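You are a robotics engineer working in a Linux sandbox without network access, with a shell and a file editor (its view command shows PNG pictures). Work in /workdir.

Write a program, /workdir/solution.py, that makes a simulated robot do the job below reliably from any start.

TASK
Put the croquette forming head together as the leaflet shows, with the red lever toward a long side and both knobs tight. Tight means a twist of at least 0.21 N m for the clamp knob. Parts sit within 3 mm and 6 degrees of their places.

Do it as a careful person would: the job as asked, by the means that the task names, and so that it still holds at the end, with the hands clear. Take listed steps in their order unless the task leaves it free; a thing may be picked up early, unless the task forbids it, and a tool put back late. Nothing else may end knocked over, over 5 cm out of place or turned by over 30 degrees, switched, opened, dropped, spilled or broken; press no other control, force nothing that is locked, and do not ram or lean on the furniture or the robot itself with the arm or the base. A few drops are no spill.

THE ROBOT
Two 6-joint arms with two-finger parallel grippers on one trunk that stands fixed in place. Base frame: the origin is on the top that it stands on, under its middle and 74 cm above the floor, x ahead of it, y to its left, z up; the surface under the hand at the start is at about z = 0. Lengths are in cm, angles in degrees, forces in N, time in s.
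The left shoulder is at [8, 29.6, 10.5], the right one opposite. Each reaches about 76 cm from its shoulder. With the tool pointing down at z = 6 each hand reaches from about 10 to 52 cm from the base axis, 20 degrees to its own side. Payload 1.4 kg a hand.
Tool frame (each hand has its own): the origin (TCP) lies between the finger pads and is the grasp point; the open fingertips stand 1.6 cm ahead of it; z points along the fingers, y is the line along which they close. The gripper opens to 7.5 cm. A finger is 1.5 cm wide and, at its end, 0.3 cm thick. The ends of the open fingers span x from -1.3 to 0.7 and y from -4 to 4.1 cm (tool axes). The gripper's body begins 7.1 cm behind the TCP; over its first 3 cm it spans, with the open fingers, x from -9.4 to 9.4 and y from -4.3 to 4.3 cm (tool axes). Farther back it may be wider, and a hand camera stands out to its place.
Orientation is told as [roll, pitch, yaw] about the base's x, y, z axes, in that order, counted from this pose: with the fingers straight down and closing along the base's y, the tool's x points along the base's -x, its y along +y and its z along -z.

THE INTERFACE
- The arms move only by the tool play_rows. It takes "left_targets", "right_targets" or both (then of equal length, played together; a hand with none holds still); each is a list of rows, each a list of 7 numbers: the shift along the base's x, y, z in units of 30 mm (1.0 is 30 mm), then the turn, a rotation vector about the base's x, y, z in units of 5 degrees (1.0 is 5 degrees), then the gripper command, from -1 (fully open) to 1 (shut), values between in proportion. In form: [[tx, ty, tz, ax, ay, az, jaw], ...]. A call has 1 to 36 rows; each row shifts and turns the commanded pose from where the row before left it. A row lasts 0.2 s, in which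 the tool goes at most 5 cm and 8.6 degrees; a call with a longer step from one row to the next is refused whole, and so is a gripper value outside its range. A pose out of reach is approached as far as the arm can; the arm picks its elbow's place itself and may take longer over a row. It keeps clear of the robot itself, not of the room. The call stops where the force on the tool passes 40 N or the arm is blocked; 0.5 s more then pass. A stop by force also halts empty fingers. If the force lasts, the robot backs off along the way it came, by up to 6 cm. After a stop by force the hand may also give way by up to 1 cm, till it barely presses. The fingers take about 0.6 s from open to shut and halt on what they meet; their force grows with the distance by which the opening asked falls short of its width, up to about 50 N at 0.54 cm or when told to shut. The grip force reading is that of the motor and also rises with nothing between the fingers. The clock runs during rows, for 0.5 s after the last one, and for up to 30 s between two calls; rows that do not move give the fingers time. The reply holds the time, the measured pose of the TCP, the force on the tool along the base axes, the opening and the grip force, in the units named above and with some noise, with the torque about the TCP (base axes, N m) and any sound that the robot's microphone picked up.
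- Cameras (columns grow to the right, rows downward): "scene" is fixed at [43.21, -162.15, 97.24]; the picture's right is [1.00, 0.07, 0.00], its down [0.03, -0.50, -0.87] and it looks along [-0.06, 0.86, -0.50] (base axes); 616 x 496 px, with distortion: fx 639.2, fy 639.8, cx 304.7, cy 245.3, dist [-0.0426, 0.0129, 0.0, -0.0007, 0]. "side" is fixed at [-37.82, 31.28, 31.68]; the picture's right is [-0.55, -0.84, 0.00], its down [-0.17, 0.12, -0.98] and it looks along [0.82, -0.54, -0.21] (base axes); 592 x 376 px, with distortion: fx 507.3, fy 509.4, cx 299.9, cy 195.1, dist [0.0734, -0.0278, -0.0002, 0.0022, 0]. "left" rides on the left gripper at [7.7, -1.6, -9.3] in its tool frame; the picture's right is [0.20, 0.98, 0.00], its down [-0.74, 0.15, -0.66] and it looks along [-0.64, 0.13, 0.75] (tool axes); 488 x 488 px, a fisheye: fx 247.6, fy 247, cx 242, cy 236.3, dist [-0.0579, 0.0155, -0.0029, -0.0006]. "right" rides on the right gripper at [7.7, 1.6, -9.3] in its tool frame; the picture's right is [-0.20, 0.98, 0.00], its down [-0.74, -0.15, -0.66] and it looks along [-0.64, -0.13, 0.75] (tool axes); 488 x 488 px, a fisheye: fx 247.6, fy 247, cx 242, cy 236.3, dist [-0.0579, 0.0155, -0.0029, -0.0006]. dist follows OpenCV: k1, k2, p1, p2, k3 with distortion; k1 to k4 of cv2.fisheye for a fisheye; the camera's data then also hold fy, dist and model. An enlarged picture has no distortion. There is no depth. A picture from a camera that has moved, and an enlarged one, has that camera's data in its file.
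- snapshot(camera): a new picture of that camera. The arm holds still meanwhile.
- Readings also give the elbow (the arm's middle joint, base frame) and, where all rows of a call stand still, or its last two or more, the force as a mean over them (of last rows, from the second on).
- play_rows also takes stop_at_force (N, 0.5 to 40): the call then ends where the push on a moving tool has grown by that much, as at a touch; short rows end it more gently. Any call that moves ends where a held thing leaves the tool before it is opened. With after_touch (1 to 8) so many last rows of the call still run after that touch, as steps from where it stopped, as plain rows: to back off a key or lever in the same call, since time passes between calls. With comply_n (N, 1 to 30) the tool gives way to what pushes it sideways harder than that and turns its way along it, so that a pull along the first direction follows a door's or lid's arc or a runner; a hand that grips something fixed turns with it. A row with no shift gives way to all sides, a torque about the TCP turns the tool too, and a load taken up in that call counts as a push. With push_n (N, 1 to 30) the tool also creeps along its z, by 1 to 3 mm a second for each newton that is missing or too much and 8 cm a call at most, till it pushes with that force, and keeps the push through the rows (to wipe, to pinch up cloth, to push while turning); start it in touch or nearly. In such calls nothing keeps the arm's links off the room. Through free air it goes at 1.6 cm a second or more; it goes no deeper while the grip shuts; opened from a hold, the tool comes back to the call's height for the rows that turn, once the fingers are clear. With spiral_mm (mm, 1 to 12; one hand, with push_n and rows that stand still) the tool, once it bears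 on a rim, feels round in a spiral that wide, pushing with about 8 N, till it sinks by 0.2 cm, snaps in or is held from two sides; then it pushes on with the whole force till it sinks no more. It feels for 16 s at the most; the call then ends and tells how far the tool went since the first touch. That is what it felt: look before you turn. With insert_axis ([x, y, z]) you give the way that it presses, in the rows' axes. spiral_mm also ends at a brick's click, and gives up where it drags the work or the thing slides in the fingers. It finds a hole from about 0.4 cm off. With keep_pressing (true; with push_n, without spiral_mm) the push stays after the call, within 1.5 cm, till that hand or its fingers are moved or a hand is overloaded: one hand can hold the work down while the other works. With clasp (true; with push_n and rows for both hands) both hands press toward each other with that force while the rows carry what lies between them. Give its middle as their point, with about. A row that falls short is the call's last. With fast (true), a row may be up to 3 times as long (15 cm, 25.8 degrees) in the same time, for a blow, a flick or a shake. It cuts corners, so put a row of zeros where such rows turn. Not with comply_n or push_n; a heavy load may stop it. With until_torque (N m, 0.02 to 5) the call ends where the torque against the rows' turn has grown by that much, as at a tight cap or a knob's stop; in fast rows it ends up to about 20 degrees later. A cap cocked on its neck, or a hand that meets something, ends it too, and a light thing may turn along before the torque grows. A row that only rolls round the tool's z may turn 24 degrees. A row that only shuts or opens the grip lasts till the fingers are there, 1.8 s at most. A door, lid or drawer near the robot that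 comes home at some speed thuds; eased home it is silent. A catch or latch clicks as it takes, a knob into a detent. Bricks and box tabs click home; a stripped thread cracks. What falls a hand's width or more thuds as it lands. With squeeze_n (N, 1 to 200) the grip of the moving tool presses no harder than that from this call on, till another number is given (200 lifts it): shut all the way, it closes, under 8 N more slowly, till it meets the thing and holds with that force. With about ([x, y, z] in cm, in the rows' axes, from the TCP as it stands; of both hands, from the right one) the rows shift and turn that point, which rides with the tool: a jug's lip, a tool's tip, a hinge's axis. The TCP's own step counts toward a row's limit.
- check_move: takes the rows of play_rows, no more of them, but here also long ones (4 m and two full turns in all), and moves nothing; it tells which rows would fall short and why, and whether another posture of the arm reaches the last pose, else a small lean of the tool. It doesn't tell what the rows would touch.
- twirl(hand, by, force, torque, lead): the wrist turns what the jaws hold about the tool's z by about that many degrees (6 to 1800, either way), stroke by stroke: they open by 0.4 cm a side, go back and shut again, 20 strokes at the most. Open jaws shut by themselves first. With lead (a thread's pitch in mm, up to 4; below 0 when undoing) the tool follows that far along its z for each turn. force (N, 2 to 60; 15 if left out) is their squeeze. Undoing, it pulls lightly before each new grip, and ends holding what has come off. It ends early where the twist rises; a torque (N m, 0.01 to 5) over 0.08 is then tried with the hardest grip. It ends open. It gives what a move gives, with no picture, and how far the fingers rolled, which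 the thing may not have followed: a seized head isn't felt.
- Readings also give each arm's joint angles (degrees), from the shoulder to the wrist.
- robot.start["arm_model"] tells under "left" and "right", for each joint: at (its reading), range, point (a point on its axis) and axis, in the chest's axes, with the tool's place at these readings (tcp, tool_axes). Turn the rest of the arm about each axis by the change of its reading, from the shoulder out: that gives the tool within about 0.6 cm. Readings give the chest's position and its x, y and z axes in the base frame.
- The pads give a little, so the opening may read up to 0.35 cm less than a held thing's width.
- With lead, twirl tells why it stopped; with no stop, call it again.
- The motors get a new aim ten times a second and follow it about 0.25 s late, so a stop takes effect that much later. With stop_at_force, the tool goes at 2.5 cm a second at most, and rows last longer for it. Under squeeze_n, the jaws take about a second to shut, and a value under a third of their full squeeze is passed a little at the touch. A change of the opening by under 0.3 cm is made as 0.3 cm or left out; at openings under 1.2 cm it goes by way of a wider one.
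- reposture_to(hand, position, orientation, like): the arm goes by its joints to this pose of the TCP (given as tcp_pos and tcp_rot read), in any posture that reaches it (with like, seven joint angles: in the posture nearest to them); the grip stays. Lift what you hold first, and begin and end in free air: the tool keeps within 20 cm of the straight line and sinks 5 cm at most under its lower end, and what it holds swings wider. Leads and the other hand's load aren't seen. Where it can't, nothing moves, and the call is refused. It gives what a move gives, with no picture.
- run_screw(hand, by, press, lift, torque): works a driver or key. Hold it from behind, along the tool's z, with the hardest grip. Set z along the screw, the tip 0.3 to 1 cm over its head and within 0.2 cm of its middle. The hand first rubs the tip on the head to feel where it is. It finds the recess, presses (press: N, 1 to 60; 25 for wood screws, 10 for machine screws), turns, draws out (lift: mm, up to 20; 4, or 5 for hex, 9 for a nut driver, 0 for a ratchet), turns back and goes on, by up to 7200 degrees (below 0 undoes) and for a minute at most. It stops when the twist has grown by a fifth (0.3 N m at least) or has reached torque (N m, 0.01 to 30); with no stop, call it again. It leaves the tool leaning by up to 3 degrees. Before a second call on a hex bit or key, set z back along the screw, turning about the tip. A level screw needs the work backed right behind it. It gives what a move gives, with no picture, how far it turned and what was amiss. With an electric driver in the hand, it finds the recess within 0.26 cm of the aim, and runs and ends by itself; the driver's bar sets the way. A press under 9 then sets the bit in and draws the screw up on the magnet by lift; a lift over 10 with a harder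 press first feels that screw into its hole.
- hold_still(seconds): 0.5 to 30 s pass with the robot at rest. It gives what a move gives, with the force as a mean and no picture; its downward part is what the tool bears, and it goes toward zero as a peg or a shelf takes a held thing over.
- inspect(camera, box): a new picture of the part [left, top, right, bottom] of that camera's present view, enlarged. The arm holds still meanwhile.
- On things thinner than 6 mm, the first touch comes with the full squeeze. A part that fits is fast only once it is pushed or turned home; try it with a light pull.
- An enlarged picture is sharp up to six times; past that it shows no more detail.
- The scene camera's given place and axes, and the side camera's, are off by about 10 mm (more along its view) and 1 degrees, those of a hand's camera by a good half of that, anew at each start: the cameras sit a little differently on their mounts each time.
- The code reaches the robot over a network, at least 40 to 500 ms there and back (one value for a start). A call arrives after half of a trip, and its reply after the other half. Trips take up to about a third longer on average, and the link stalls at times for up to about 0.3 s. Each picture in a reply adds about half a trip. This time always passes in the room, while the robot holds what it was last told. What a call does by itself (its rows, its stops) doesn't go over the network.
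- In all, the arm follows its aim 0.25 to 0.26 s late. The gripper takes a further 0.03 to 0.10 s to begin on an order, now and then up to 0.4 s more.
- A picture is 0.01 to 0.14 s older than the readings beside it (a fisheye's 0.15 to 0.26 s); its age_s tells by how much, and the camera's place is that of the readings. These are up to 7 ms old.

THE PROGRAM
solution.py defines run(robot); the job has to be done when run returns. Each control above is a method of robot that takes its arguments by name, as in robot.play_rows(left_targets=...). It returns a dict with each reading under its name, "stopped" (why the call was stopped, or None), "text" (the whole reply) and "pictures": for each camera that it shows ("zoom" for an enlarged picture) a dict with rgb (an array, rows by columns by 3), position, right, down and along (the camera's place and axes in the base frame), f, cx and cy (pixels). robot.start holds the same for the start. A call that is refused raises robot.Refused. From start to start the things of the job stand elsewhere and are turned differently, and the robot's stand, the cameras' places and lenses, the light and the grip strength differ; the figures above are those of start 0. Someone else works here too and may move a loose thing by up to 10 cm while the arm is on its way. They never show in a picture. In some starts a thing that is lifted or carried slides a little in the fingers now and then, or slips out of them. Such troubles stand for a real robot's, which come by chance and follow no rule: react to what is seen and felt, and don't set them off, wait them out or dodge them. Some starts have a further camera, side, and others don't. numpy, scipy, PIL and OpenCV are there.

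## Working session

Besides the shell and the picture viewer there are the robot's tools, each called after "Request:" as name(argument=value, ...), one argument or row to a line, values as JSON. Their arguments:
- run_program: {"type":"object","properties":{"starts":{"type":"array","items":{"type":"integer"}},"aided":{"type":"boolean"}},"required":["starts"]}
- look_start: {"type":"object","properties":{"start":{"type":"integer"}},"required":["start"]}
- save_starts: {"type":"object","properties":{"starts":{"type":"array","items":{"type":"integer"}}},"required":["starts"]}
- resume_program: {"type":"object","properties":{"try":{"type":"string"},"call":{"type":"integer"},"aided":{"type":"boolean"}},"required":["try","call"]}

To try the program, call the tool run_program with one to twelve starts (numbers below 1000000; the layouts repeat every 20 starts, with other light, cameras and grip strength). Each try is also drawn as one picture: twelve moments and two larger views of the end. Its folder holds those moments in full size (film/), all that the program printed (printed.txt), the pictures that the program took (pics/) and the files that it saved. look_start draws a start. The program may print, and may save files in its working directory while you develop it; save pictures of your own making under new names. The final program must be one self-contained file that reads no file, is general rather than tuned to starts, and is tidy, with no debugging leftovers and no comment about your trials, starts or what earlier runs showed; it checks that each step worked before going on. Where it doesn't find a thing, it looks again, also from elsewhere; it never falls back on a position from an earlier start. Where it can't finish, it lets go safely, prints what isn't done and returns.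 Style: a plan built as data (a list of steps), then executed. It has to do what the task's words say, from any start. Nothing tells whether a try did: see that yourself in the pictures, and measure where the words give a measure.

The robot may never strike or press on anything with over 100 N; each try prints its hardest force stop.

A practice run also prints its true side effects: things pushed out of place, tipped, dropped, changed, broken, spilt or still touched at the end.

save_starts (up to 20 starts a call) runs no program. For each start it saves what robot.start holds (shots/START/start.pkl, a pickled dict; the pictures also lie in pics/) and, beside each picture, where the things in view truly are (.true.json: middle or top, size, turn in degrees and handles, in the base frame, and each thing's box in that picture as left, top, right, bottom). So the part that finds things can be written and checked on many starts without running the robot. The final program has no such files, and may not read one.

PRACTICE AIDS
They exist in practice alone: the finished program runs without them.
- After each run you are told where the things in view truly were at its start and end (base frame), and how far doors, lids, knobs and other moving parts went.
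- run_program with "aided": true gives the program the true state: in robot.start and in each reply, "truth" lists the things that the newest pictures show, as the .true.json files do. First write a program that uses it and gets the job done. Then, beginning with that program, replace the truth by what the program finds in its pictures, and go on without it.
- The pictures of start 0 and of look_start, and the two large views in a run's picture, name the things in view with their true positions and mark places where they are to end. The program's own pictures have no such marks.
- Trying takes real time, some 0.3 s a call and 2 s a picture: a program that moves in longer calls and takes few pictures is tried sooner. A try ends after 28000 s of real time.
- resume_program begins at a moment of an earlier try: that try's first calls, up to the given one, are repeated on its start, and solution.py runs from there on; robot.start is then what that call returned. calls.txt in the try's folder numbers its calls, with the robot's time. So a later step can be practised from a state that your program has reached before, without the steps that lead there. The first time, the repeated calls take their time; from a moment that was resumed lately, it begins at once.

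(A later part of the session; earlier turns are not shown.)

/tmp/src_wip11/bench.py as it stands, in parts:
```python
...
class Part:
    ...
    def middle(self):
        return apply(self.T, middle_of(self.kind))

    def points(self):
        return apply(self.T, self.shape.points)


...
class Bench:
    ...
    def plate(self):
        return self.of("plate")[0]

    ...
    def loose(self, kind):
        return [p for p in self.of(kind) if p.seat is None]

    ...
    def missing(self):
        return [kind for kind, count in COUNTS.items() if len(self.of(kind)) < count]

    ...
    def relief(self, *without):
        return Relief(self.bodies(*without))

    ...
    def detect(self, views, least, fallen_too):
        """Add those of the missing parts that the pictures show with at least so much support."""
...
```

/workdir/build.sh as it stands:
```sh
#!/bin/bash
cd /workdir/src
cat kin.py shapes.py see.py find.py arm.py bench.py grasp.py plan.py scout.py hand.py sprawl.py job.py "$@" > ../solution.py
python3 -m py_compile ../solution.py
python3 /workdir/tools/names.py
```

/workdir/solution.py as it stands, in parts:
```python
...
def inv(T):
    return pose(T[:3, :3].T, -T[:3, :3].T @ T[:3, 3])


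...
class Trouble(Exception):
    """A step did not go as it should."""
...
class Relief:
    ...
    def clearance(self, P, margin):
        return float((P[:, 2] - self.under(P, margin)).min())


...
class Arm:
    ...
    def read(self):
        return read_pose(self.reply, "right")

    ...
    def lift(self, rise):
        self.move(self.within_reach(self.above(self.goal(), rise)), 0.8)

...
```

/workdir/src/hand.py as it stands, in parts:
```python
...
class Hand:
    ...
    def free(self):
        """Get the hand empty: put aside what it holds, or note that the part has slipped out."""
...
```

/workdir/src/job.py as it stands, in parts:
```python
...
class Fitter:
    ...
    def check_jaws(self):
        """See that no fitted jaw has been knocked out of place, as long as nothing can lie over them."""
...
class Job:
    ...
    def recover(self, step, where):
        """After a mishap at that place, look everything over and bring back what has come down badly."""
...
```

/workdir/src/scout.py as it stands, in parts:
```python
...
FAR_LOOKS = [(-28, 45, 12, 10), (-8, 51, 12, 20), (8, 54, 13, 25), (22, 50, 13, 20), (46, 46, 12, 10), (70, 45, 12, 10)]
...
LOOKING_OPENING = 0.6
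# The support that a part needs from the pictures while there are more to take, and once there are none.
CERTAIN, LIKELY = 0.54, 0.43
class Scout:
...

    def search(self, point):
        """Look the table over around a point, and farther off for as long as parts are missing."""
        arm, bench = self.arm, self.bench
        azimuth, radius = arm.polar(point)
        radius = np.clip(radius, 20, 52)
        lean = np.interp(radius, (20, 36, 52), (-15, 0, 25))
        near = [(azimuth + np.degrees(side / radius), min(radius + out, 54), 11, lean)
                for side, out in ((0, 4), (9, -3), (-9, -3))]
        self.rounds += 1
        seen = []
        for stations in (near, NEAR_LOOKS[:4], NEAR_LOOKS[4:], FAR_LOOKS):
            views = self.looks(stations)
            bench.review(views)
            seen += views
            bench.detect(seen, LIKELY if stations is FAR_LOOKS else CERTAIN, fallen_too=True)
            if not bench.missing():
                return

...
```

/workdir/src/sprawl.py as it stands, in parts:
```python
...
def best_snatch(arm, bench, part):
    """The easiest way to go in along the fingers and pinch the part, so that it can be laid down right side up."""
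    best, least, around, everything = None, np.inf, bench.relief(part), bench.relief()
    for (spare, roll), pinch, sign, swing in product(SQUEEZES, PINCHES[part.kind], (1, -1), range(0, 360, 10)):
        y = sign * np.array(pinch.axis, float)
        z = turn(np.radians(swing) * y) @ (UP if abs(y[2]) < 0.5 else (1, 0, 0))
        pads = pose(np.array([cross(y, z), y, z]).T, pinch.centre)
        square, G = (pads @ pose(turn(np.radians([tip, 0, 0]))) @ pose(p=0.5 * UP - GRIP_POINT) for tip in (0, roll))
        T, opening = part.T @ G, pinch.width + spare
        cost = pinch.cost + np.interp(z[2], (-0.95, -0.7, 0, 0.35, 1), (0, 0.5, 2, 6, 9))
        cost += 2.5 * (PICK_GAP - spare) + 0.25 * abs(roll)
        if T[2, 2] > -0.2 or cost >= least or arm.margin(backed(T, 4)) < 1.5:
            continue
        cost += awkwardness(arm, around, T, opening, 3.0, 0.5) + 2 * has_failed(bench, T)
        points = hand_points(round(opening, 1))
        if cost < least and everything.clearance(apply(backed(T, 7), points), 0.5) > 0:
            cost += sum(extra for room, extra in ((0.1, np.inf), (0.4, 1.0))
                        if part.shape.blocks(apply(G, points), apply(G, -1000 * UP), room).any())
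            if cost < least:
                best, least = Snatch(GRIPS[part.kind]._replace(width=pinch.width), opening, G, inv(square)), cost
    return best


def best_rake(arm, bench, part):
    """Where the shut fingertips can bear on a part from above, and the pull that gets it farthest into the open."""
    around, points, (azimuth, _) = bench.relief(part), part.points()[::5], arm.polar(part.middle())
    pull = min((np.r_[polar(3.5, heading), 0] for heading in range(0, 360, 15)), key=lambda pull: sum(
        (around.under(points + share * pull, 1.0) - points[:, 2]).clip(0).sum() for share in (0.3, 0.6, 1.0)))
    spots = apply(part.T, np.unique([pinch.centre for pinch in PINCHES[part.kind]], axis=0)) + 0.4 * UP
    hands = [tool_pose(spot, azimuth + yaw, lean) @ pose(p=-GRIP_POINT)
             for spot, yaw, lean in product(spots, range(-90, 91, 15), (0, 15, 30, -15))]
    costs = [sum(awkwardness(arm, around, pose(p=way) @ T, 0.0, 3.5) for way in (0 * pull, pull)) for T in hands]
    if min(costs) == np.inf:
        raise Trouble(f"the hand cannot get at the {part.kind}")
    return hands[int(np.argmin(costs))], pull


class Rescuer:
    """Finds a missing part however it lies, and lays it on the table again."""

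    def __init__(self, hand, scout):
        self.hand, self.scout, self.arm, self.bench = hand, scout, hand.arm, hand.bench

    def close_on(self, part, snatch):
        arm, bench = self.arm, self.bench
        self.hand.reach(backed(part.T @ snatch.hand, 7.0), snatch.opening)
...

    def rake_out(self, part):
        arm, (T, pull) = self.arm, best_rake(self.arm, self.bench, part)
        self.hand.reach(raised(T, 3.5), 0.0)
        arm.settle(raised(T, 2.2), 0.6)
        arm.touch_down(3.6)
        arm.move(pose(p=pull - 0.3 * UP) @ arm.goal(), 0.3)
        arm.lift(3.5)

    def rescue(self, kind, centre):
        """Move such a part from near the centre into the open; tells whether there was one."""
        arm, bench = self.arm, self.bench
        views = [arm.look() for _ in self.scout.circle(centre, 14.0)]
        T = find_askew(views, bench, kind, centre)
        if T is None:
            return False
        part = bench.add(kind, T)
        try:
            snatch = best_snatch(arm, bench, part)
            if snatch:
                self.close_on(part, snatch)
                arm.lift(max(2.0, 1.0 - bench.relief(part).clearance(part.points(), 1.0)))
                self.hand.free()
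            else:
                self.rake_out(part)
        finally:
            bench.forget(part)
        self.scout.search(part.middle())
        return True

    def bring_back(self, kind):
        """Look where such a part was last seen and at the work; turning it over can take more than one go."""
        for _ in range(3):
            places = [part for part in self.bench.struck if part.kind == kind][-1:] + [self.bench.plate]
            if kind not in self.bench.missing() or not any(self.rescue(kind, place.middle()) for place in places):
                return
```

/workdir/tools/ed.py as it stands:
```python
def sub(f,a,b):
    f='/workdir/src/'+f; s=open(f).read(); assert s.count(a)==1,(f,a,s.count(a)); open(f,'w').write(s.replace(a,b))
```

```bash
cd /workdir && cat src/job.py
```

```text
# ---------------------------------------------------------------- fitting parts

HOVER = 0.4
PROBES = [(0, 0, 0), (0, 0, 0), *((*polar(0.08, a), 0) for a in (0, 180, 90, 270)),
          *((*polar(0.15, a), 0) for a in (45, 225, 135, 315))]
MATING = {"jaw": [PIN, (*JAW_TIP, 0)], "ring": [(3.1, 0, 0), (-3.1, 0, 0)], "bridge": [(STUD_X, 0, 0), (-STUD_X, 0, 0)]}
SLACK = {"jaw": 1.0, "ring": 1.6, "bridge": 1.0, "sleeve": 1.2, "knob": 0.8, "nozzle": 0.7, "tube": 1.0}


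def misalignment(kind, miss):
    """How far the part's holes and edges are off sideways, measured against the play that they have."""
    points = np.array(MATING.get(kind, [(0, 0, 0)]), float)
    return np.hypot(*(miss[:3] + np.cross(miss[3:], points))[:, :2].T).max() / SLACK[kind]


def look_at_seat(arm, bench, part):
    plate = bench.plate.points()
    near = np.linalg.norm(plate[:, :2] - part.middle()[:2], axis=1) < 8.5
    return arm.look_at(np.vstack([part.points(), plate[near]]))


class Fitter:
    """Carries out the Fitting steps."""

    def __init__(self, hand):
        self.hand, self.arm, self.bench = hand, hand.arm, hand.bench

    def fetch(self, step, wary):
        """Take up a part for the step, by way of a nearer spot if need be; gives its seat."""
        arm, bench = self.arm, self.bench
        parts = [p for p in bench.loose(step.kind) if p.points()[:, 2].min() > 1.0] or bench.loose(step.kind)
        if not parts:
            raise Trouble(f"no {step.kind} was found")
        for _ in range(5):
            targets = [bench.plate.T @ seat for seat in step.seats]
            grasp, direct = choose_grasp(arm, bench, parts, targets, step.depth + 1.2)
            if grasp is NO_GRASP:
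                break
            self.hand.pick(grasp, wary)
            if direct:
                return inv(bench.plate.T) @ grasp.target
            self.hand.set_down(grasp.target)
        for part in parts:
            bench.forget(part)
        bench.bad_grasps.clear()
        raise Trouble(f"the hand cannot get at the {step.kind}")

    def line_up(self, step, seat):
        """Bring the held part to rest just over the seat; gives the seat's pose as last seen."""
        arm, hand, part, lift = self.arm, self.hand, self.hand.part, pose(p=(step.depth + HOVER) * UP)
        target = self.bench.plate.T @ seat
        for look in range(7):
            if look:
                arm.settle(target @ lift @ inv(hand.hold), 0.6)
            part.T = arm.tool() @ hand.hold
            view = look_at_seat(arm, self.bench, part)
            hand.sight_held(view)
            target = self.bench.sight_guides(view, step.onto) @ seat
            if arm.margin(target @ inv(hand.hold)) < 0 or self.bench.relief(part).clearance(
                    apply(target @ inv(hand.hold), hand_points(round(arm.opening(), 1))), 0.0) < -0.5:
                raise Trouble(f"the {part.kind} has slid too far in the fingers")
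            miss = gap(target @ lift, part.T)
            if part.kind not in PERIODS:
                target, miss[5] = target @ flat(0, 0, np.degrees(miss[5])), 0
            if look and misalignment(part.kind, miss) < 0.07 + 0.01 * look and abs(miss[2]) < 0.3:
                break
        return target

    def level(self, target):
        """How high the held part is over the target."""
        return gap(target, self.arm.tool() @ self.hand.hold)[2]

    def enter(self, step, seat):
        """Get the held part started on its guides, trying a little to each side if it lands on them."""
        arm = self.arm
        over = max(step.depth + HOVER, STUD_TOP - seat[2, 3]) + 1.0
        self.hand.carry(raised(self.bench.plate.T @ seat, over) @ inv(self.hand.hold))
        for aside in PROBES:
            target = self.line_up(step, seat @ pose(p=np.add(step.bias, aside)))
            above, wanted = arm.goal(), step.depth - (0.95 if step.kind == "jaw" else 0.7)
            arm.move(raised(above, wanted - self.level(target), target[:3, 2]), 0.4)
            if self.level(target) < wanted + 0.35:
                return target
            arm.move(raised(above, 0.8))
        raise Trouble(f"the {step.kind} does not go on")

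    def insert(self, target):
        """Take the part down to its seat, shaking it loose where it catches; tells whether it got there."""
        arm, level, catches = self.arm, self.level(target), 0
        bottom = raised(arm.goal(), -level, target[:3, 2])
        while catches < 4:
            wanted = max(level - 2.0, -0.25 - 0.15 * catches)
            arm.move(raised(bottom, wanted, target[:3, 2]), 0.4)
            level = self.level(target)
            if level > wanted + 0.5:
                catches += 1
                arm.play_joints(arm.shake(raised(bottom, max(wanted, level - 0.9), target[:3, 2])))
                level = self.level(target)
            if level < 0.25 + 0.07 * catches:
                return True
        return False

    def draw_off(self, step, target):
        """Take a part that has jammed back off its guides."""
        self.arm.move(raised(self.arm.tool(), step.depth + HOVER + 1.0 - self.level(target), target[:3, 2]), 0.4)
        self.hand.sight_held(self.hand.look_at_held())

    def check_seat(self, step, part, seat):
        """See where the part has ended up; it counts as fitted only if that is its seat."""
        bench, spread, swing = self.bench, [0.2, 0.2, 0.3, 0.04, 0.04, 0.05], 0.06 * (part.kind in PERIODS)
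        part.T = bench.plate.T @ seat
        view = look_at_seat(self.arm, bench, part)
        bodies, middle = about_middle(part.kind, bench.sight_assembly(view, part) @ seat)
        fit = seek(view, bodies, middle, spread, bench.bodies(part), 0.3, swing)
        if fit.share < 0.55:
            fits = [seek(view, bodies, raised(middle, level), spread, bench.bodies(part), 1.0, 4 * swing)
                    for level in np.arange(0, step.depth + 0.3, 0.35)]
            fit = max([fit] + [f for f in fits if f.share > fit.share + 0.08], key=lambda f: f.share)
        shift, sight_line = fit.X[:3, 3] - middle[:3, 3], unit(middle[:3, 3] - view.T[:3, 3])
        shift -= 0.5 * (shift @ sight_line) * sight_line
        if fit.share < 0.4:
            bench.forget(part)
            raise Trouble(f"the {part.kind} is not at its place")
        if np.linalg.norm(shift) > 0.28 or np.linalg.norm(gap(middle, fit.X)[3:]) > np.radians(5):
            part.T, part.seat = fit.X @ bodies[0][1], None
            raise Trouble(f"the {part.kind} does not sit right")
        part.seat = seat

    def check_jaws(self):
        """See that no fitted jaw has been knocked out of place, as long as nothing can lie over them."""
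        arm, bench = self.arm, self.bench
        above = [part for part in bench.parts if part.points()[:, 2].min() > 1.0]
        if above and all(part.kind == "jaw" for part in above) and not bench.missing():
            azimuth, radius = arm.polar(bench.plate.middle())
            self.hand.reach(arm.station(azimuth, radius + 3, 11.5), LOOKING_OPENING)
            for jaw in bench.fitted():
                self.check_seat(PLAN[0], jaw, jaw.seat)

    def fit(self, step, wary):
        seat = self.fetch(step, wary)
        part = self.hand.part
        for last_try in (False, False, True):
            target = self.enter(step, seat)
            if self.insert(raised(target, step.ease)) or last_try:
                break
            self.draw_off(step, target)
        self.hand.let_go()
        self.check_seat(step, part, seat)
        return part


# ---------------------------------------------------------------- screwing the knobs down

# Torques (N m) beyond what the hand feels when it turns a free knob.
SNUG, TIGHT, TIGHT_ENOUGH = 0.11, 0.39, 0.28
RUNNING_SQUEEZE, FULL_SQUEEZE = 20, 200
MOST_TURNS = 10


class Screwer:
    """Carries out the Screwing steps."""

    def __init__(self, hand):
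        self.hand, self.arm, self.bench = hand, hand.arm, hand.bench

    def sight_knob(self, knob, seat):
        """Look at a knob on its stud; gives its height above the seat."""
        bench = self.bench
        view = look_at_seat(self.arm, bench, knob)
        target = bench.sight_assembly(view, knob) @ seat
        expected = raised(target, knob.seat[2, 3] - seat[2, 3])
        spread = [0.05, 0.05, 0.3, 0.02, 0.02, 0.1]
        fit = seek(view, [(knob.shape, np.eye(4))], expected, spread, bench.bodies(knob), 0.1, 0)
        if fit.share < 0.4:
            bench.forget(knob)
            raise Trouble("the knob is not on its stud")
        height = gap(target, fit.X)[2]
        knob.seat, knob.T = raised(seat, max(height, 0)), fit.X
        return height

    def take(self, knob, seat, hand, squeeze):
        """Shut the fingers on the knob; gives the pose of its foot."""
        arm = self.arm
        for _ in range(3):
            arm.settle(pose(p=knob.T[:3, 3]) @ hand, 0.3)
            self.sight_knob(knob, seat)
            foot = pose(p=knob.T[:3, 3])
            if np.linalg.norm(gap(foot @ hand, arm.tool())[:3] * [1, 0.6, 0.6]) < 0.22:
                break
        arm.grip(0.0, squeeze_n=squeeze)
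        if not self.hand.has(GRIPS["knob"]):
            raise Trouble("the fingers missed the knob")
        return foot

    def run_down(self, foot, stroke):
        """Turn the knob through one stroke; gives the torque at its end, or infinity if that rose on the way."""
        try:
            self.arm.play(paced([self.arm.goal()] + [foot @ hand for hand in stroke[1:]], 3.0), until_torque=0.12)
        except Halted:
            return np.inf
        return self.arm.twist()

    def tighten(self, foot, stroke, idle):
        """Turn the knob a few degrees at a time; tells whether it took the full torque."""
        torques = [0.0] * 4
        for turned in range(3, STROKE_STEP * (len(stroke) - 1) + 1, 3):
            self.arm.play([foot @ flat(0, 0, -turned) @ stroke[0]] * 2)
            torques.append(self.arm.twist() - idle)
            if np.mean(torques[-2:]) > TIGHT:
                return True
        return np.mean(torques[-5:]) > TIGHT_ENOUGH

    def swing_to(self, foot, stroke, start):
        """Take the open fingers round the knob to that pose of the stroke."""
        arm = self.arm
        now = int(np.argmin([np.linalg.norm(gap(foot @ hand, arm.tool())[3:]) for hand in stroke]))
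        way = stroke[start:now][::-1] if start < now else stroke[min(now + 1, start):start + 1]
        arm.play(paced([arm.goal()] + [raised(foot @ hand, 0.3) for hand in way], 3.0))

    def screw(self, step):
        arm, rise = self.arm, GRIPS["knob"].rise
        knobs = [part for part in self.bench.fitted() if part.kind == "knob"]
        knob = min(knobs, key=lambda part: np.linalg.norm(gap(part.seat, step.seat)[:3]))
        stroke = best_stroke(arm, self.bench, knob)
        middle, idling, snug = max(0, len(stroke) // 2 - 3), [], False
        self.hand.reach(raised(pose(p=knob.T[:3, 3]) @ stroke[0], rise), KNOB_OPENING)
        for _ in range(MOST_TURNS * 360 // (STROKE_STEP * (len(stroke) - 1))):
            idle, tight = np.median(idling or [0.05]), False
            try:
                if snug:
                    foot = self.take(knob, step.seat, stroke[middle], FULL_SQUEEZE)
                    snug, tight = False, self.tighten(foot, stroke[middle:middle + 7], idle)
                else:
                    foot = self.take(knob, step.seat, stroke[0], RUNNING_SQUEEZE)
                    idling.append(self.run_down(foot, stroke))
                    snug = idling[-1] > idle + SNUG
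                    idling = [torque for torque in idling if torque < 0.3]
            finally:
                arm.grip(KNOB_OPENING, squeeze_n=FULL_SQUEEZE)
            if tight:
                arm.lift(rise + 0.5)
                if self.sight_knob(knob, step.seat) > 0.5:
                    raise Trouble("the knob is stiff but not down")
                return knob
            self.swing_to(foot, stroke, middle if snug else 0)
        raise Trouble("the knob does not get tight")


# ---------------------------------------------------------------- working through the plan

ATTEMPTS = 9


class Job:
    def __init__(self, robot):
        self.arm = Arm(robot)
        self.bench = Bench(self.arm.chain.base)
        self.scout, self.hand = Scout(self.arm, self.bench), Hand(self.arm, self.bench)
        self.fitter, self.screwer, self.rescuer = Fitter(self.hand), Screwer(self.hand), Rescuer(self.hand, self.scout)
        self.done = {}

    def pending(self):
        """The steps that are not done, or whose part is no longer in place."""
        return [step for step in PLAN if self.done.get(step.name) not in self.bench.fitted()]

    def look_on_seat(self, step, views):
        """A part that has slipped out right over its seat may have dropped into place."""
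        for seat in step.seats:
            seen = self.bench.evidence(views, step.kind, self.bench.plate.T @ seat)
            if step.kind in self.bench.missing() and seen.weight > 0.5 and seen.share > 0.62:
                self.done[step.name] = self.bench.add(step.kind, self.bench.plate.T @ seat)
                self.fitter.check_seat(step, self.done[step.name], seat)

    def recover(self, step, where):
        """After a mishap at that place, look everything over and bring back what has come down badly."""
        bench, views = self.bench, self.scout.find_plate_again()
        if isinstance(step, Fitting):
            self.look_on_seat(step, views)
        self.scout.search(where)
        for part in bench.parts:
            if part.seat is None and bench.strikes(part.kind, part.T) >= 2:
                bench.forget(part)  # it may not lie the way it seems to
        for kind in bench.missing():
            self.rescuer.bring_back(kind)
        self.fitter.check_jaws()

    def take_stock(self, step, troubled):
        """Make sure that the hand is empty and the map is good enough for the step."""
        where = self.arm.tool()[:3, 3]
        self.hand.free()
        if not self.bench.parts:
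            self.scout.survey()
        elif troubled:
            self.recover(step, where)
        if isinstance(step, Fitting) and not self.bench.loose(step.kind):
            self.scout.search(self.bench.plate.middle())

    def work(self):
        failures, troubled = Counter(), False
        while self.pending():
            step = self.pending()[0]
            try:
                self.take_stock(step, troubled)
                if isinstance(step, Screwing):
                    self.done[step.name] = self.screwer.screw(step)
                elif step in self.pending():
                    self.done[step.name] = self.fitter.fit(step, wary=not troubled)
                troubled = False
            except Trouble as trouble:
                print(f"{step.name}: {trouble}")
                failures[step.name] += 1
                troubled = True
                if failures[step.name] == ATTEMPTS:
                    return

    def withdraw(self):
        """End with the hand empty and away from the work."""
        for empty in (self.hand.free, self.hand.free, self.hand.leave):
            with suppress(Trouble):
                empty()
                self.scout.go(self.arm.station(-20, 22, 16))
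                return


def run(robot):
    park_left_arm(robot)
    job = Job(robot)
    try:
        job.work()
    finally:
        job.withdraw()
    left = [step.name for step in job.pending()]
    print("Not done: " + "; ".join(left) if left else "The forming head is put together.")
```

```bash
cd /workdir && cp -r src /tmp/src_bak15 && cat > /tmp/e1.py <<'EOF'
exec(open('/workdir/tools/ed.py').read())
sub('scout.py', '''    def search(self, point):
        """Look the table over around a point, and farther off for as long as parts are missing."""''',
'''    def search(self, point, least=CERTAIN):
        """Look the table over around a point, and farther off for as long as parts are missing."""''')
sub('scout.py', "bench.detect(seen, LIKELY if stations is FAR_LOOKS else CERTAIN, fallen_too=True)",
    "bench.detect(seen, least if stations is FAR_LOOKS else CERTAIN, fallen_too=True)")
sub('scout.py', "# The support that a part needs from the pictures while there are more to take, and once there are none.",
    "# The support that a part needs from the pictures while it can be looked for further, and once it cannot.")
sub('job.py', '''            self.rescuer.bring_back(kind)
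        self.fitter.check_jaws()
''', '''            self.rescuer.bring_back(kind)
        if bench.missing():
            self.scout.search(where, LIKELY)
        self.fitter.check_jaws()
''')
sub('job.py', '''            self.recover(step, where)
        if isinstance(step, Fitting) and not self.bench.loose(step.kind):
            self.scout.search(self.bench.plate.middle())
''', '''            self.recover(step, where)
''')
s = open('/workdir/src/sprawl.py').read()
a = s.index('def best_rake('); b = s.index('class Rescuer:')
s = s[:a] + s[b:]
a = s.index('    def rake_out('); b = s.index('    def rescue(')
s = s[:a] + s[b:]
open('/workdir/src/sprawl.py', 'w').write(s)
sub('sprawl.py', '''opening, G, inv(square)), cost
    return best
''', '''opening, G, inv(square)), cost
    if best is None:
        raise Trouble(f"the hand cannot get at the {part.kind}")
    return best
''')
sub('sprawl.py', '''            snatch = best_snatch(arm, bench, part)
            if snatch:
                self.close_on(part, snatch)
                arm.lift(max(2.0, 1.0 - bench.relief(part).clearance(part.points(), 1.0)))
                self.hand.free()
            else:
                self.rake_out(part)
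''', '''            self.close_on(part, best_snatch(arm, bench, part))
            arm.lift(max(2.0, 1.0 - bench.relief(part).clearance(part.points(), 1.0)))
            self.hand.free()
''')
EOF
python3 /tmp/e1.py; grep -n "search" src/debug.py; ./build.sh; awk 'length>120' src/{kin,shapes,see,find,arm,bench,grasp,plan,scout,hand,sprawl,job}.py; wc solution.py; cat src/hand.py src/bench.py
```

```text
74:_wrap(Scout, 'search', lambda s, r, p: note('SEARCHED', s.bench.missing()), lambda s, p: note('SEARCH', p))
  2397  14317 114236 solution.py


# ---------------------------------------------------------------- picking up and setting down

IN_HAND = np.array([0.15, 0.05, 0.15, 0.012, 0.025, 0.04])
UPSIDE_DOWN_HANDICAP = 0.1
BACK_OFF = 2.5
SIDESTEPS = [np.r_[polar(r, a), 0.7] for r in (0, 0.7, 1.4, 2.0) for a in range(0, 360, 30)]


def likely_holds(hold, point):
    """The hold once the fingers have centred the part's point: with its sides pressed flat to the pads, or not."""
    squaring = np.arcsin(hold[1, 2]) * unit(cross((0, 1, 0), hold[:3, 2]))
    return [pose(R, apply(hold, point) * (1, 0, 1) - R @ point) for R in (turn(squaring) @ hold[:3, :3], hold[:3, :3])]


class Hand:
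    """The gripper with the part that it holds by a grip; hold is that part's pose in the tool's frame."""

    def __init__(self, arm, bench):
        self.arm, self.bench = arm, bench
        self.part, self.grip, self.hold, self.doubt, self.share = None, None, None, None, 0.0

    def reach(self, T, opening):
        self.arm.travel(self.arm.within_reach(T), self.bench.skyline(), opening)

    def carry(self, T):
        self.doubt = np.diag(IN_HAND ** 2)
        load = apply(self.hold, self.part.shape.points[::3])
        self.arm.travel(self.arm.within_reach(T), self.bench.skyline(self.part), 0.0, load)

    def has(self, grip):
        """Whether the fingers stand as far apart as they do in that grip."""
        return -0.5 < self.arm.opening() - grip.width < 0.3

    def sight_loose(self, part, first=False):
        """Look at a loose part from close by and note where it lies, unless it is hidden from there."""
        if screened(self.arm, self.bench.relief(part), self.arm.tool(), part) > 0.6:
            return
        view, before = self.arm.look_at(part.points()), part.T
        poses = [before, overturned(part.kind, before)] if first and part.kind in TWO_ENDED else [before]
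        fits = [seek_part(view, part.kind, T, self.bench.bodies(part), 2.0 if first else 1.0) for T in poses]
        fit = max(fits, key=lambda fit: fit.share + UPSIDE_DOWN_HANDICAP * (fit.X[2, 2] < -0.5))
        if fit.share < 0.45:
            raise Trouble(f"the {part.kind} is not where it was")
        part.T = fit.X
        if before[:3, 2] @ part.T[:3, 2] < 0:
            raise Overturned(f"the {part.kind} is the other way round")

    def look_at_held(self):
        return self.arm.look_at(apply(self.arm.tool() @ self.hold, self.part.shape.points), least=100)

    def slid_hold(self, view, others):
        """Of the ways in which the part can have slid or swung in the fingers, the one that the picture shows."""
        pad = pose(p=GRIP_POINT - (0, 0, 0.7))
        swings = [pad @ pose(turn(np.radians([0, pitch, spin]))) @ inv(pad) @ self.hold
                  for pitch in range(-24, 25, 4) for spin in (range(-18, 19, 6) if self.part.kind == "jaw" else [0])]
        grid, eye = lattice((1.0, 0.125), None, (1.25, 0.125), None, None, None), inv(self.arm.mount)
        found = [(best_shift(view, [(self.part.shape, hold)], eye, grid, others, blur=4), hold) for hold in swings]
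        (X, _), hold = max(found, key=lambda f: f[0][1])
        return self.arm.mount @ X @ hold

    def sight_held(self, view):
        """Note how the part sits in the hand."""
        part, eye, hold = self.part, inv(self.arm.mount), self.hold
        others = [(shape, inv(view.T) @ B) for shape, B in self.bench.bodies(part)]
        behind = Edges(view, others, np.eye(4), most=2000).seen(np.eye(4))
        fit = fit_edges(view, [(part.shape, hold)], eye, self.doubt, others, reach=12, rivals=behind)
        if fit.share < self.share - 0.08:
            slid = self.slid_hold(view, others)
            second = fit_edges(view, [(part.shape, slid)], eye, 2 * IN_HAND, others, reach=12, rivals=behind)
            if second.share > fit.share + 0.05:
                fit, hold, self.doubt = second, slid, np.diag(IN_HAND ** 2)
        if fit.share < 0.4 or not self.has(self.grip):
            raise Trouble(f"the {part.kind} is not in the hand as it should be")
        self.hold, self.share = self.arm.mount @ fit.X @ hold, fit.share
        self.doubt = np.linalg.inv(np.linalg.inv(self.doubt) + fit.info) + np.diag((IN_HAND / 4) ** 2)
        part.T = view.tool @ self.hold

    def close_on(self, grasp, wary):
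        """Steer the open fingers onto the part by sight and shut them; when wary, check its neighbours first."""
        arm, part, grip = self.arm, grasp.part, grasp.grip
        self.reach(backed(arm.above(part.T @ grasp.hand, 3.0), BACK_OFF), grip.width + PICK_GAP)
        if wary and self.bench.review([arm.look()]):
            raise Trouble("something has been moved")
        self.sight_loose(part, first=True)
        for _ in range(4):
            arm.settle(arm.above(part.T @ grasp.hand, grip.rise), 0.6)
            self.sight_loose(part)
            if np.linalg.norm(gap(arm.above(part.T @ grasp.hand, grip.rise), arm.tool())[:3] * [1, 0.6, 0.4]) < 0.18:
                break
        T, tipped = part.T @ grasp.hand, abs(arm.tool()[2, 1])
        if tipped > 0.15:  # the lower finger rises as the hand closes, which makes room to go deeper
            arm.lower(T)
            arm.grip(grip.width + 0.6)
        if arm.lower(raised(T, -tipped)) < 0.5 + tipped:
            arm.grip(0.0)
        if arm.asked or not self.has(grip):
            self.bench.bad_grasps.append(T)
            arm.grip(grip.width + PICK_GAP)
            arm.lift(grip.rise + 1.0)
            raise Trouble(f"the fingers missed the {part.kind}")

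    def lift_clear(self, rise):
        """Raise the held part over its neighbours; on the table it first draws away so as not to catch on one."""
        arm, relief = self.arm, self.bench.relief(self.part)
        points = apply(arm.tool() @ self.hold, self.part.shape.points)
        if points[:, 2].min() < 1.0:
            both = np.vstack([points, apply(arm.tool(), hand_points(round(arm.opening(), 1)))])
            step = max(SIDESTEPS, key=lambda s: sum(relief.clearance(both + s, r) > 0 for r in (0.25, 0.75, 1.25)))
            if step[:2].any():
                arm.move(arm.within_reach(pose(p=step) @ arm.goal()), 0.4)
                points += step
        arm.lift(max(rise, 1.0 - relief.clearance(points, 1.0)))

    def note_held(self, part, grip, hold):
        self.part, self.grip, self.hold = part, grip, hold
        self.doubt, self.share = np.diag(IN_HAND ** 2), 0.65

    def pick(self, grasp, wary):
        arm, part = self.arm, grasp.part
        try:
            self.close_on(grasp, wary)
        except Trouble as trouble:
            if isinstance(trouble, (Unreachable, Halted)):
                self.bench.bad_grasps.append(part.T @ grasp.hand)
            if not isinstance(trouble, (Unreachable, Overturned)):
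                self.bench.forget(part)
            raise
        holds = likely_holds(inv(arm.tool()) @ part.T, apply(grasp.hand, GRIP_POINT))
        self.note_held(part, grasp.grip, holds[0])
        self.lift_clear(grasp.grip.rise)
        arm.move(arm.within_reach(backed(arm.goal(), BACK_OFF)))
        view = self.look_at_held()
        shares = [fit_edges(view, [(part.shape, hold)], inv(arm.mount), IN_HAND, reach=12).share for hold in holds]
        self.hold = holds[int(np.argmax(shares))]
        self.sight_held(view)

    def let_go(self):
        self.arm.grip(self.grip.width + RELEASE_GAP)
        self.part = None
        if abs(self.hold[1, 2]) > 0.7:  # held by its faces, the part now rests on the lower finger
            self.arm.move(self.arm.within_reach(backed(self.arm.goal(), 6.0)), 0.6)
        self.arm.lift(self.grip.rise + 0.5)

    def set_down(self, target):
        """Stand the held part on the table."""
        arm, part = self.arm, self.part
        self.carry(backed(raised(target @ inv(self.hold), 2.0), BACK_OFF))
        with suppress(Trouble):
            self.sight_held(self.look_at_held())
        T = target @ inv(self.hold)
        arm.settle(raised(T, 1.0), 0.6)
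        arm.touch_down(2.8)
        part.T = laid_flat(part.kind, target)
        self.let_go()

    def free(self):
        """Get the hand empty: put aside what it holds, or note that the part has slipped out."""
        arm, part = self.arm, self.part
        if part is None:
            return
        arm.grip(0.0, squeeze_n=200)
        if arm.opening() < 0.2:
            self.part, part.T = None, arm.tool() @ self.hold
            self.bench.forget(part)
            return
        self.lift_clear(0.5)
        self.set_down(place_to_lay(arm, self.bench, part, self.grip, self.hold))

    def leave(self):
        """As a last resort, lower what the hand holds onto whatever is under it."""
        if self.part:
            self.arm.touch_down(self.arm.tool()[2, 3] + 1.0)
            self.let_go()


# ---------------------------------------------------------------- the map of the table

COUNTS = {"plate": 1, "ring": 1, "bridge": 1, "jaw": 6, "nozzle": 1, "knob": 2, "tube": 1, "sleeve": 2}
TALLEST_PART = 4.5
Evidence = namedtuple("Evidence", "weight share T")


class Part:
    """A thing on the table; once it is fitted, seat is its place in the plate's frame."""

    def __init__(self, kind, T):
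        self.kind, self.shape, self.T, self.seat = kind, SHAPES[kind], T, None

    def middle(self):
        return apply(self.T, middle_of(self.kind))

    def points(self):
        return apply(self.T, self.shape.points)


def is_free(relief, kind, T):
    """Whether next to nothing else stands where the part would."""
    inner = middle_of(kind) + 0.8 * (SHAPES[kind].points[::8] - middle_of(kind))
    return np.mean(relief.under(apply(T, inner), 0.0) > 0.1) < 0.1


def same_place(kind, A, B):
    near = np.linalg.norm(apply(A, middle_of(kind)) - apply(B, middle_of(kind))) < 0.8 and A[:3, 2] @ B[:3, 2] > 0.98
    return near and (kind not in PERIODS or abs(wrap(yaw_of(A) - yaw_of(B), PERIODS[kind])) < 10)


class Bench:
    """What stands where; used holds points at which there is known to be table."""

    def __init__(self, base):
        self.fixtures, self.parts = [(stands_shape(base), np.eye(4))], []
        self.used, self.struck, self.bad_grasps = [], [], []

    @property
    def plate(self):
        return self.of("plate")[0]

    def of(self, kind):
        return [p for p in self.parts if p.kind == kind]

    def loose(self, kind):
        return [p for p in self.of(kind) if p.seat is None]

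    def fitted(self):
        return [p for p in self.parts if p.seat is not None and p.kind != "plate"]

    def missing(self):
        return [kind for kind, count in COUNTS.items() if len(self.of(kind)) < count]

    def bodies(self, *without):
        return self.fixtures + [(p.shape, p.T) for p in self.parts if p not in without]

    def relief(self, *without):
        return Relief(self.bodies(*without))

    def skyline(self, carried=None):
        """What the hand has to pass over: the known things, and any part that could stand anywhere."""
        return Relief(self.bodies(carried)[1:], TALLEST_PART if self.parts else STUD_TOP - 1.5)

    def add(self, kind, T):
        part = Part(kind, T)
        part.seat = np.eye(4) if kind == "plate" else None
        self.parts.append(part)
        self.used.append(part.points()[::10, :2])
        return part

    def forget(self, part):
        self.parts = [p for p in self.parts if p is not part]
        self.struck.append(part)

    def strikes(self, kind, T):
        """How often such a part has been struck off the map at that place."""
        return sum(p.kind == kind and same_place(kind, p.T, T) for p in self.struck)

    def put_plate(self, T):
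        for part in self.parts:
            if part.seat is not None:
                part.T = laid_flat("plate", T) @ part.seat

    def sight_assembly(self, view, without=None):
        """The plate's frame as the picture shows it, going by the plate and all that is fitted to it."""
        fixed = [self.plate] + [p for p in self.fitted() if p is not without]
        fit = seek(view, [(p.shape, p.seat) for p in fixed], self.plate.T, CALIBRATED, self.bodies(*fixed))
        if fit.share < 0.4:
            raise Trouble("the base plate is not where it was")
        self.put_plate(fit.X)
        return fit.X

    def sight_guides(self, view, kind):
        """The plate's frame, going in the end only by the parts of one kind, which are to guide the next."""
        frame, eye = self.sight_assembly(view), inv(view.T)
        guides = [p for p in self.of(kind) if p.seat is not None]
        others = [(p.shape, eye @ (p.T if p.seat is None else frame @ p.seat)) for p in self.parts if p not in guides]
        spread = [0.1, 0.1, 0.02, 0.001, 0.001, 0.01]
        return view.T @ fit_edges(view, [(p.shape, p.seat) for p in guides], eye @ frame, spread, others, reach=8).X

    def evidence(self, views, kind, T, *without):
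        """How much the pictures show of the place T, how well they agree that such a part is there, and its pose."""
        votes, bodies, enough = [], self.bodies(*without), min(450, 0.3 * len(SHAPES[kind].points))
        for view in views:
            distance = np.linalg.norm(apply(T, middle_of(kind)) - view.T[:3, 3])
            if distance < 42:
                fit = fit_part(view, kind, T, others=bodies, reach=max(6, 200 / distance))
                votes.append((min(1.0, (25 / distance) ** 2) * min(1.0, fit.count / enough) ** 2, fit))
        weight = sum(w for w, _ in votes)
        if weight == 0:
            return Evidence(0.0, 0.0, T)
        best = max(votes, key=lambda v: v[0] * v[1].share)[1]
        return Evidence(weight, sum(w * fit.share for w, fit in votes) / weight, laid_flat(kind, best.X))

    def review(self, views):
        """Strike those loose parts off the map that the pictures show to be gone; tells whether there were any."""
        looked = [(p, self.evidence(views, p.kind, p.T, p)) for p in self.parts if p.seat is None]
        gone = [part for part, seen in looked if seen.weight > 0.7 and seen.share < 0.33]
        for part in gone:
            self.forget(part)
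        return bool(gone)

    def detect(self, views, least, fallen_too):
        """Add those of the missing parts that the pictures show with at least so much support."""
        guesses = {kind: [] for kind in self.missing()}
        for overhead in map(Overhead, views if guesses else []):
            for kind in guesses:
                for tilt in tilts_of(kind) if fallen_too else [0]:
                    guesses[kind] += overhead.matches(kind, 10 if 0 < tilt < 180 else COUNTS[kind] + 4, tilt)
        for kind in guesses:
            relief, candidates = self.relief(), []
            for _, T in sorted(guesses[kind], key=lambda m: -m[0]):
                if is_free(relief, kind, T) and not any(same_place(kind, T, U) for _, U in candidates):
                    seen = self.evidence(views, kind, T)
                    candidates.append((seen.share * seen.weight / (seen.weight + 0.2), seen.T))
            for support, T in sorted(candidates, key=lambda c: 0.1 * self.strikes(kind, c[1]) - c[0]):
                if support > least and kind in self.missing() and is_free(self.relief(), kind, T):
                    self.add(kind, T)
```

```bash
cd /workdir && sed -i "s/_wrap(Scout, 'search', lambda s, r, p: note('SEARCHED', s.bench.missing()), lambda s, p: note('SEARCH', p))/_wrap(Scout, 'search', lambda s, r, *p: note('SEARCHED', s.bench.missing()), lambda s, *p: note('SEARCH', *p))/" src/debug.py && ./build.sh && cp solution.py /tmp/solution_final_v2.py && python3 -c "
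import solution" && python3 -m pyflakes solution.py 2>/dev/null; grep -n -i "debug\|truth\|open(\|start 0\|trial" solution.py
```

```text
(no output)
```

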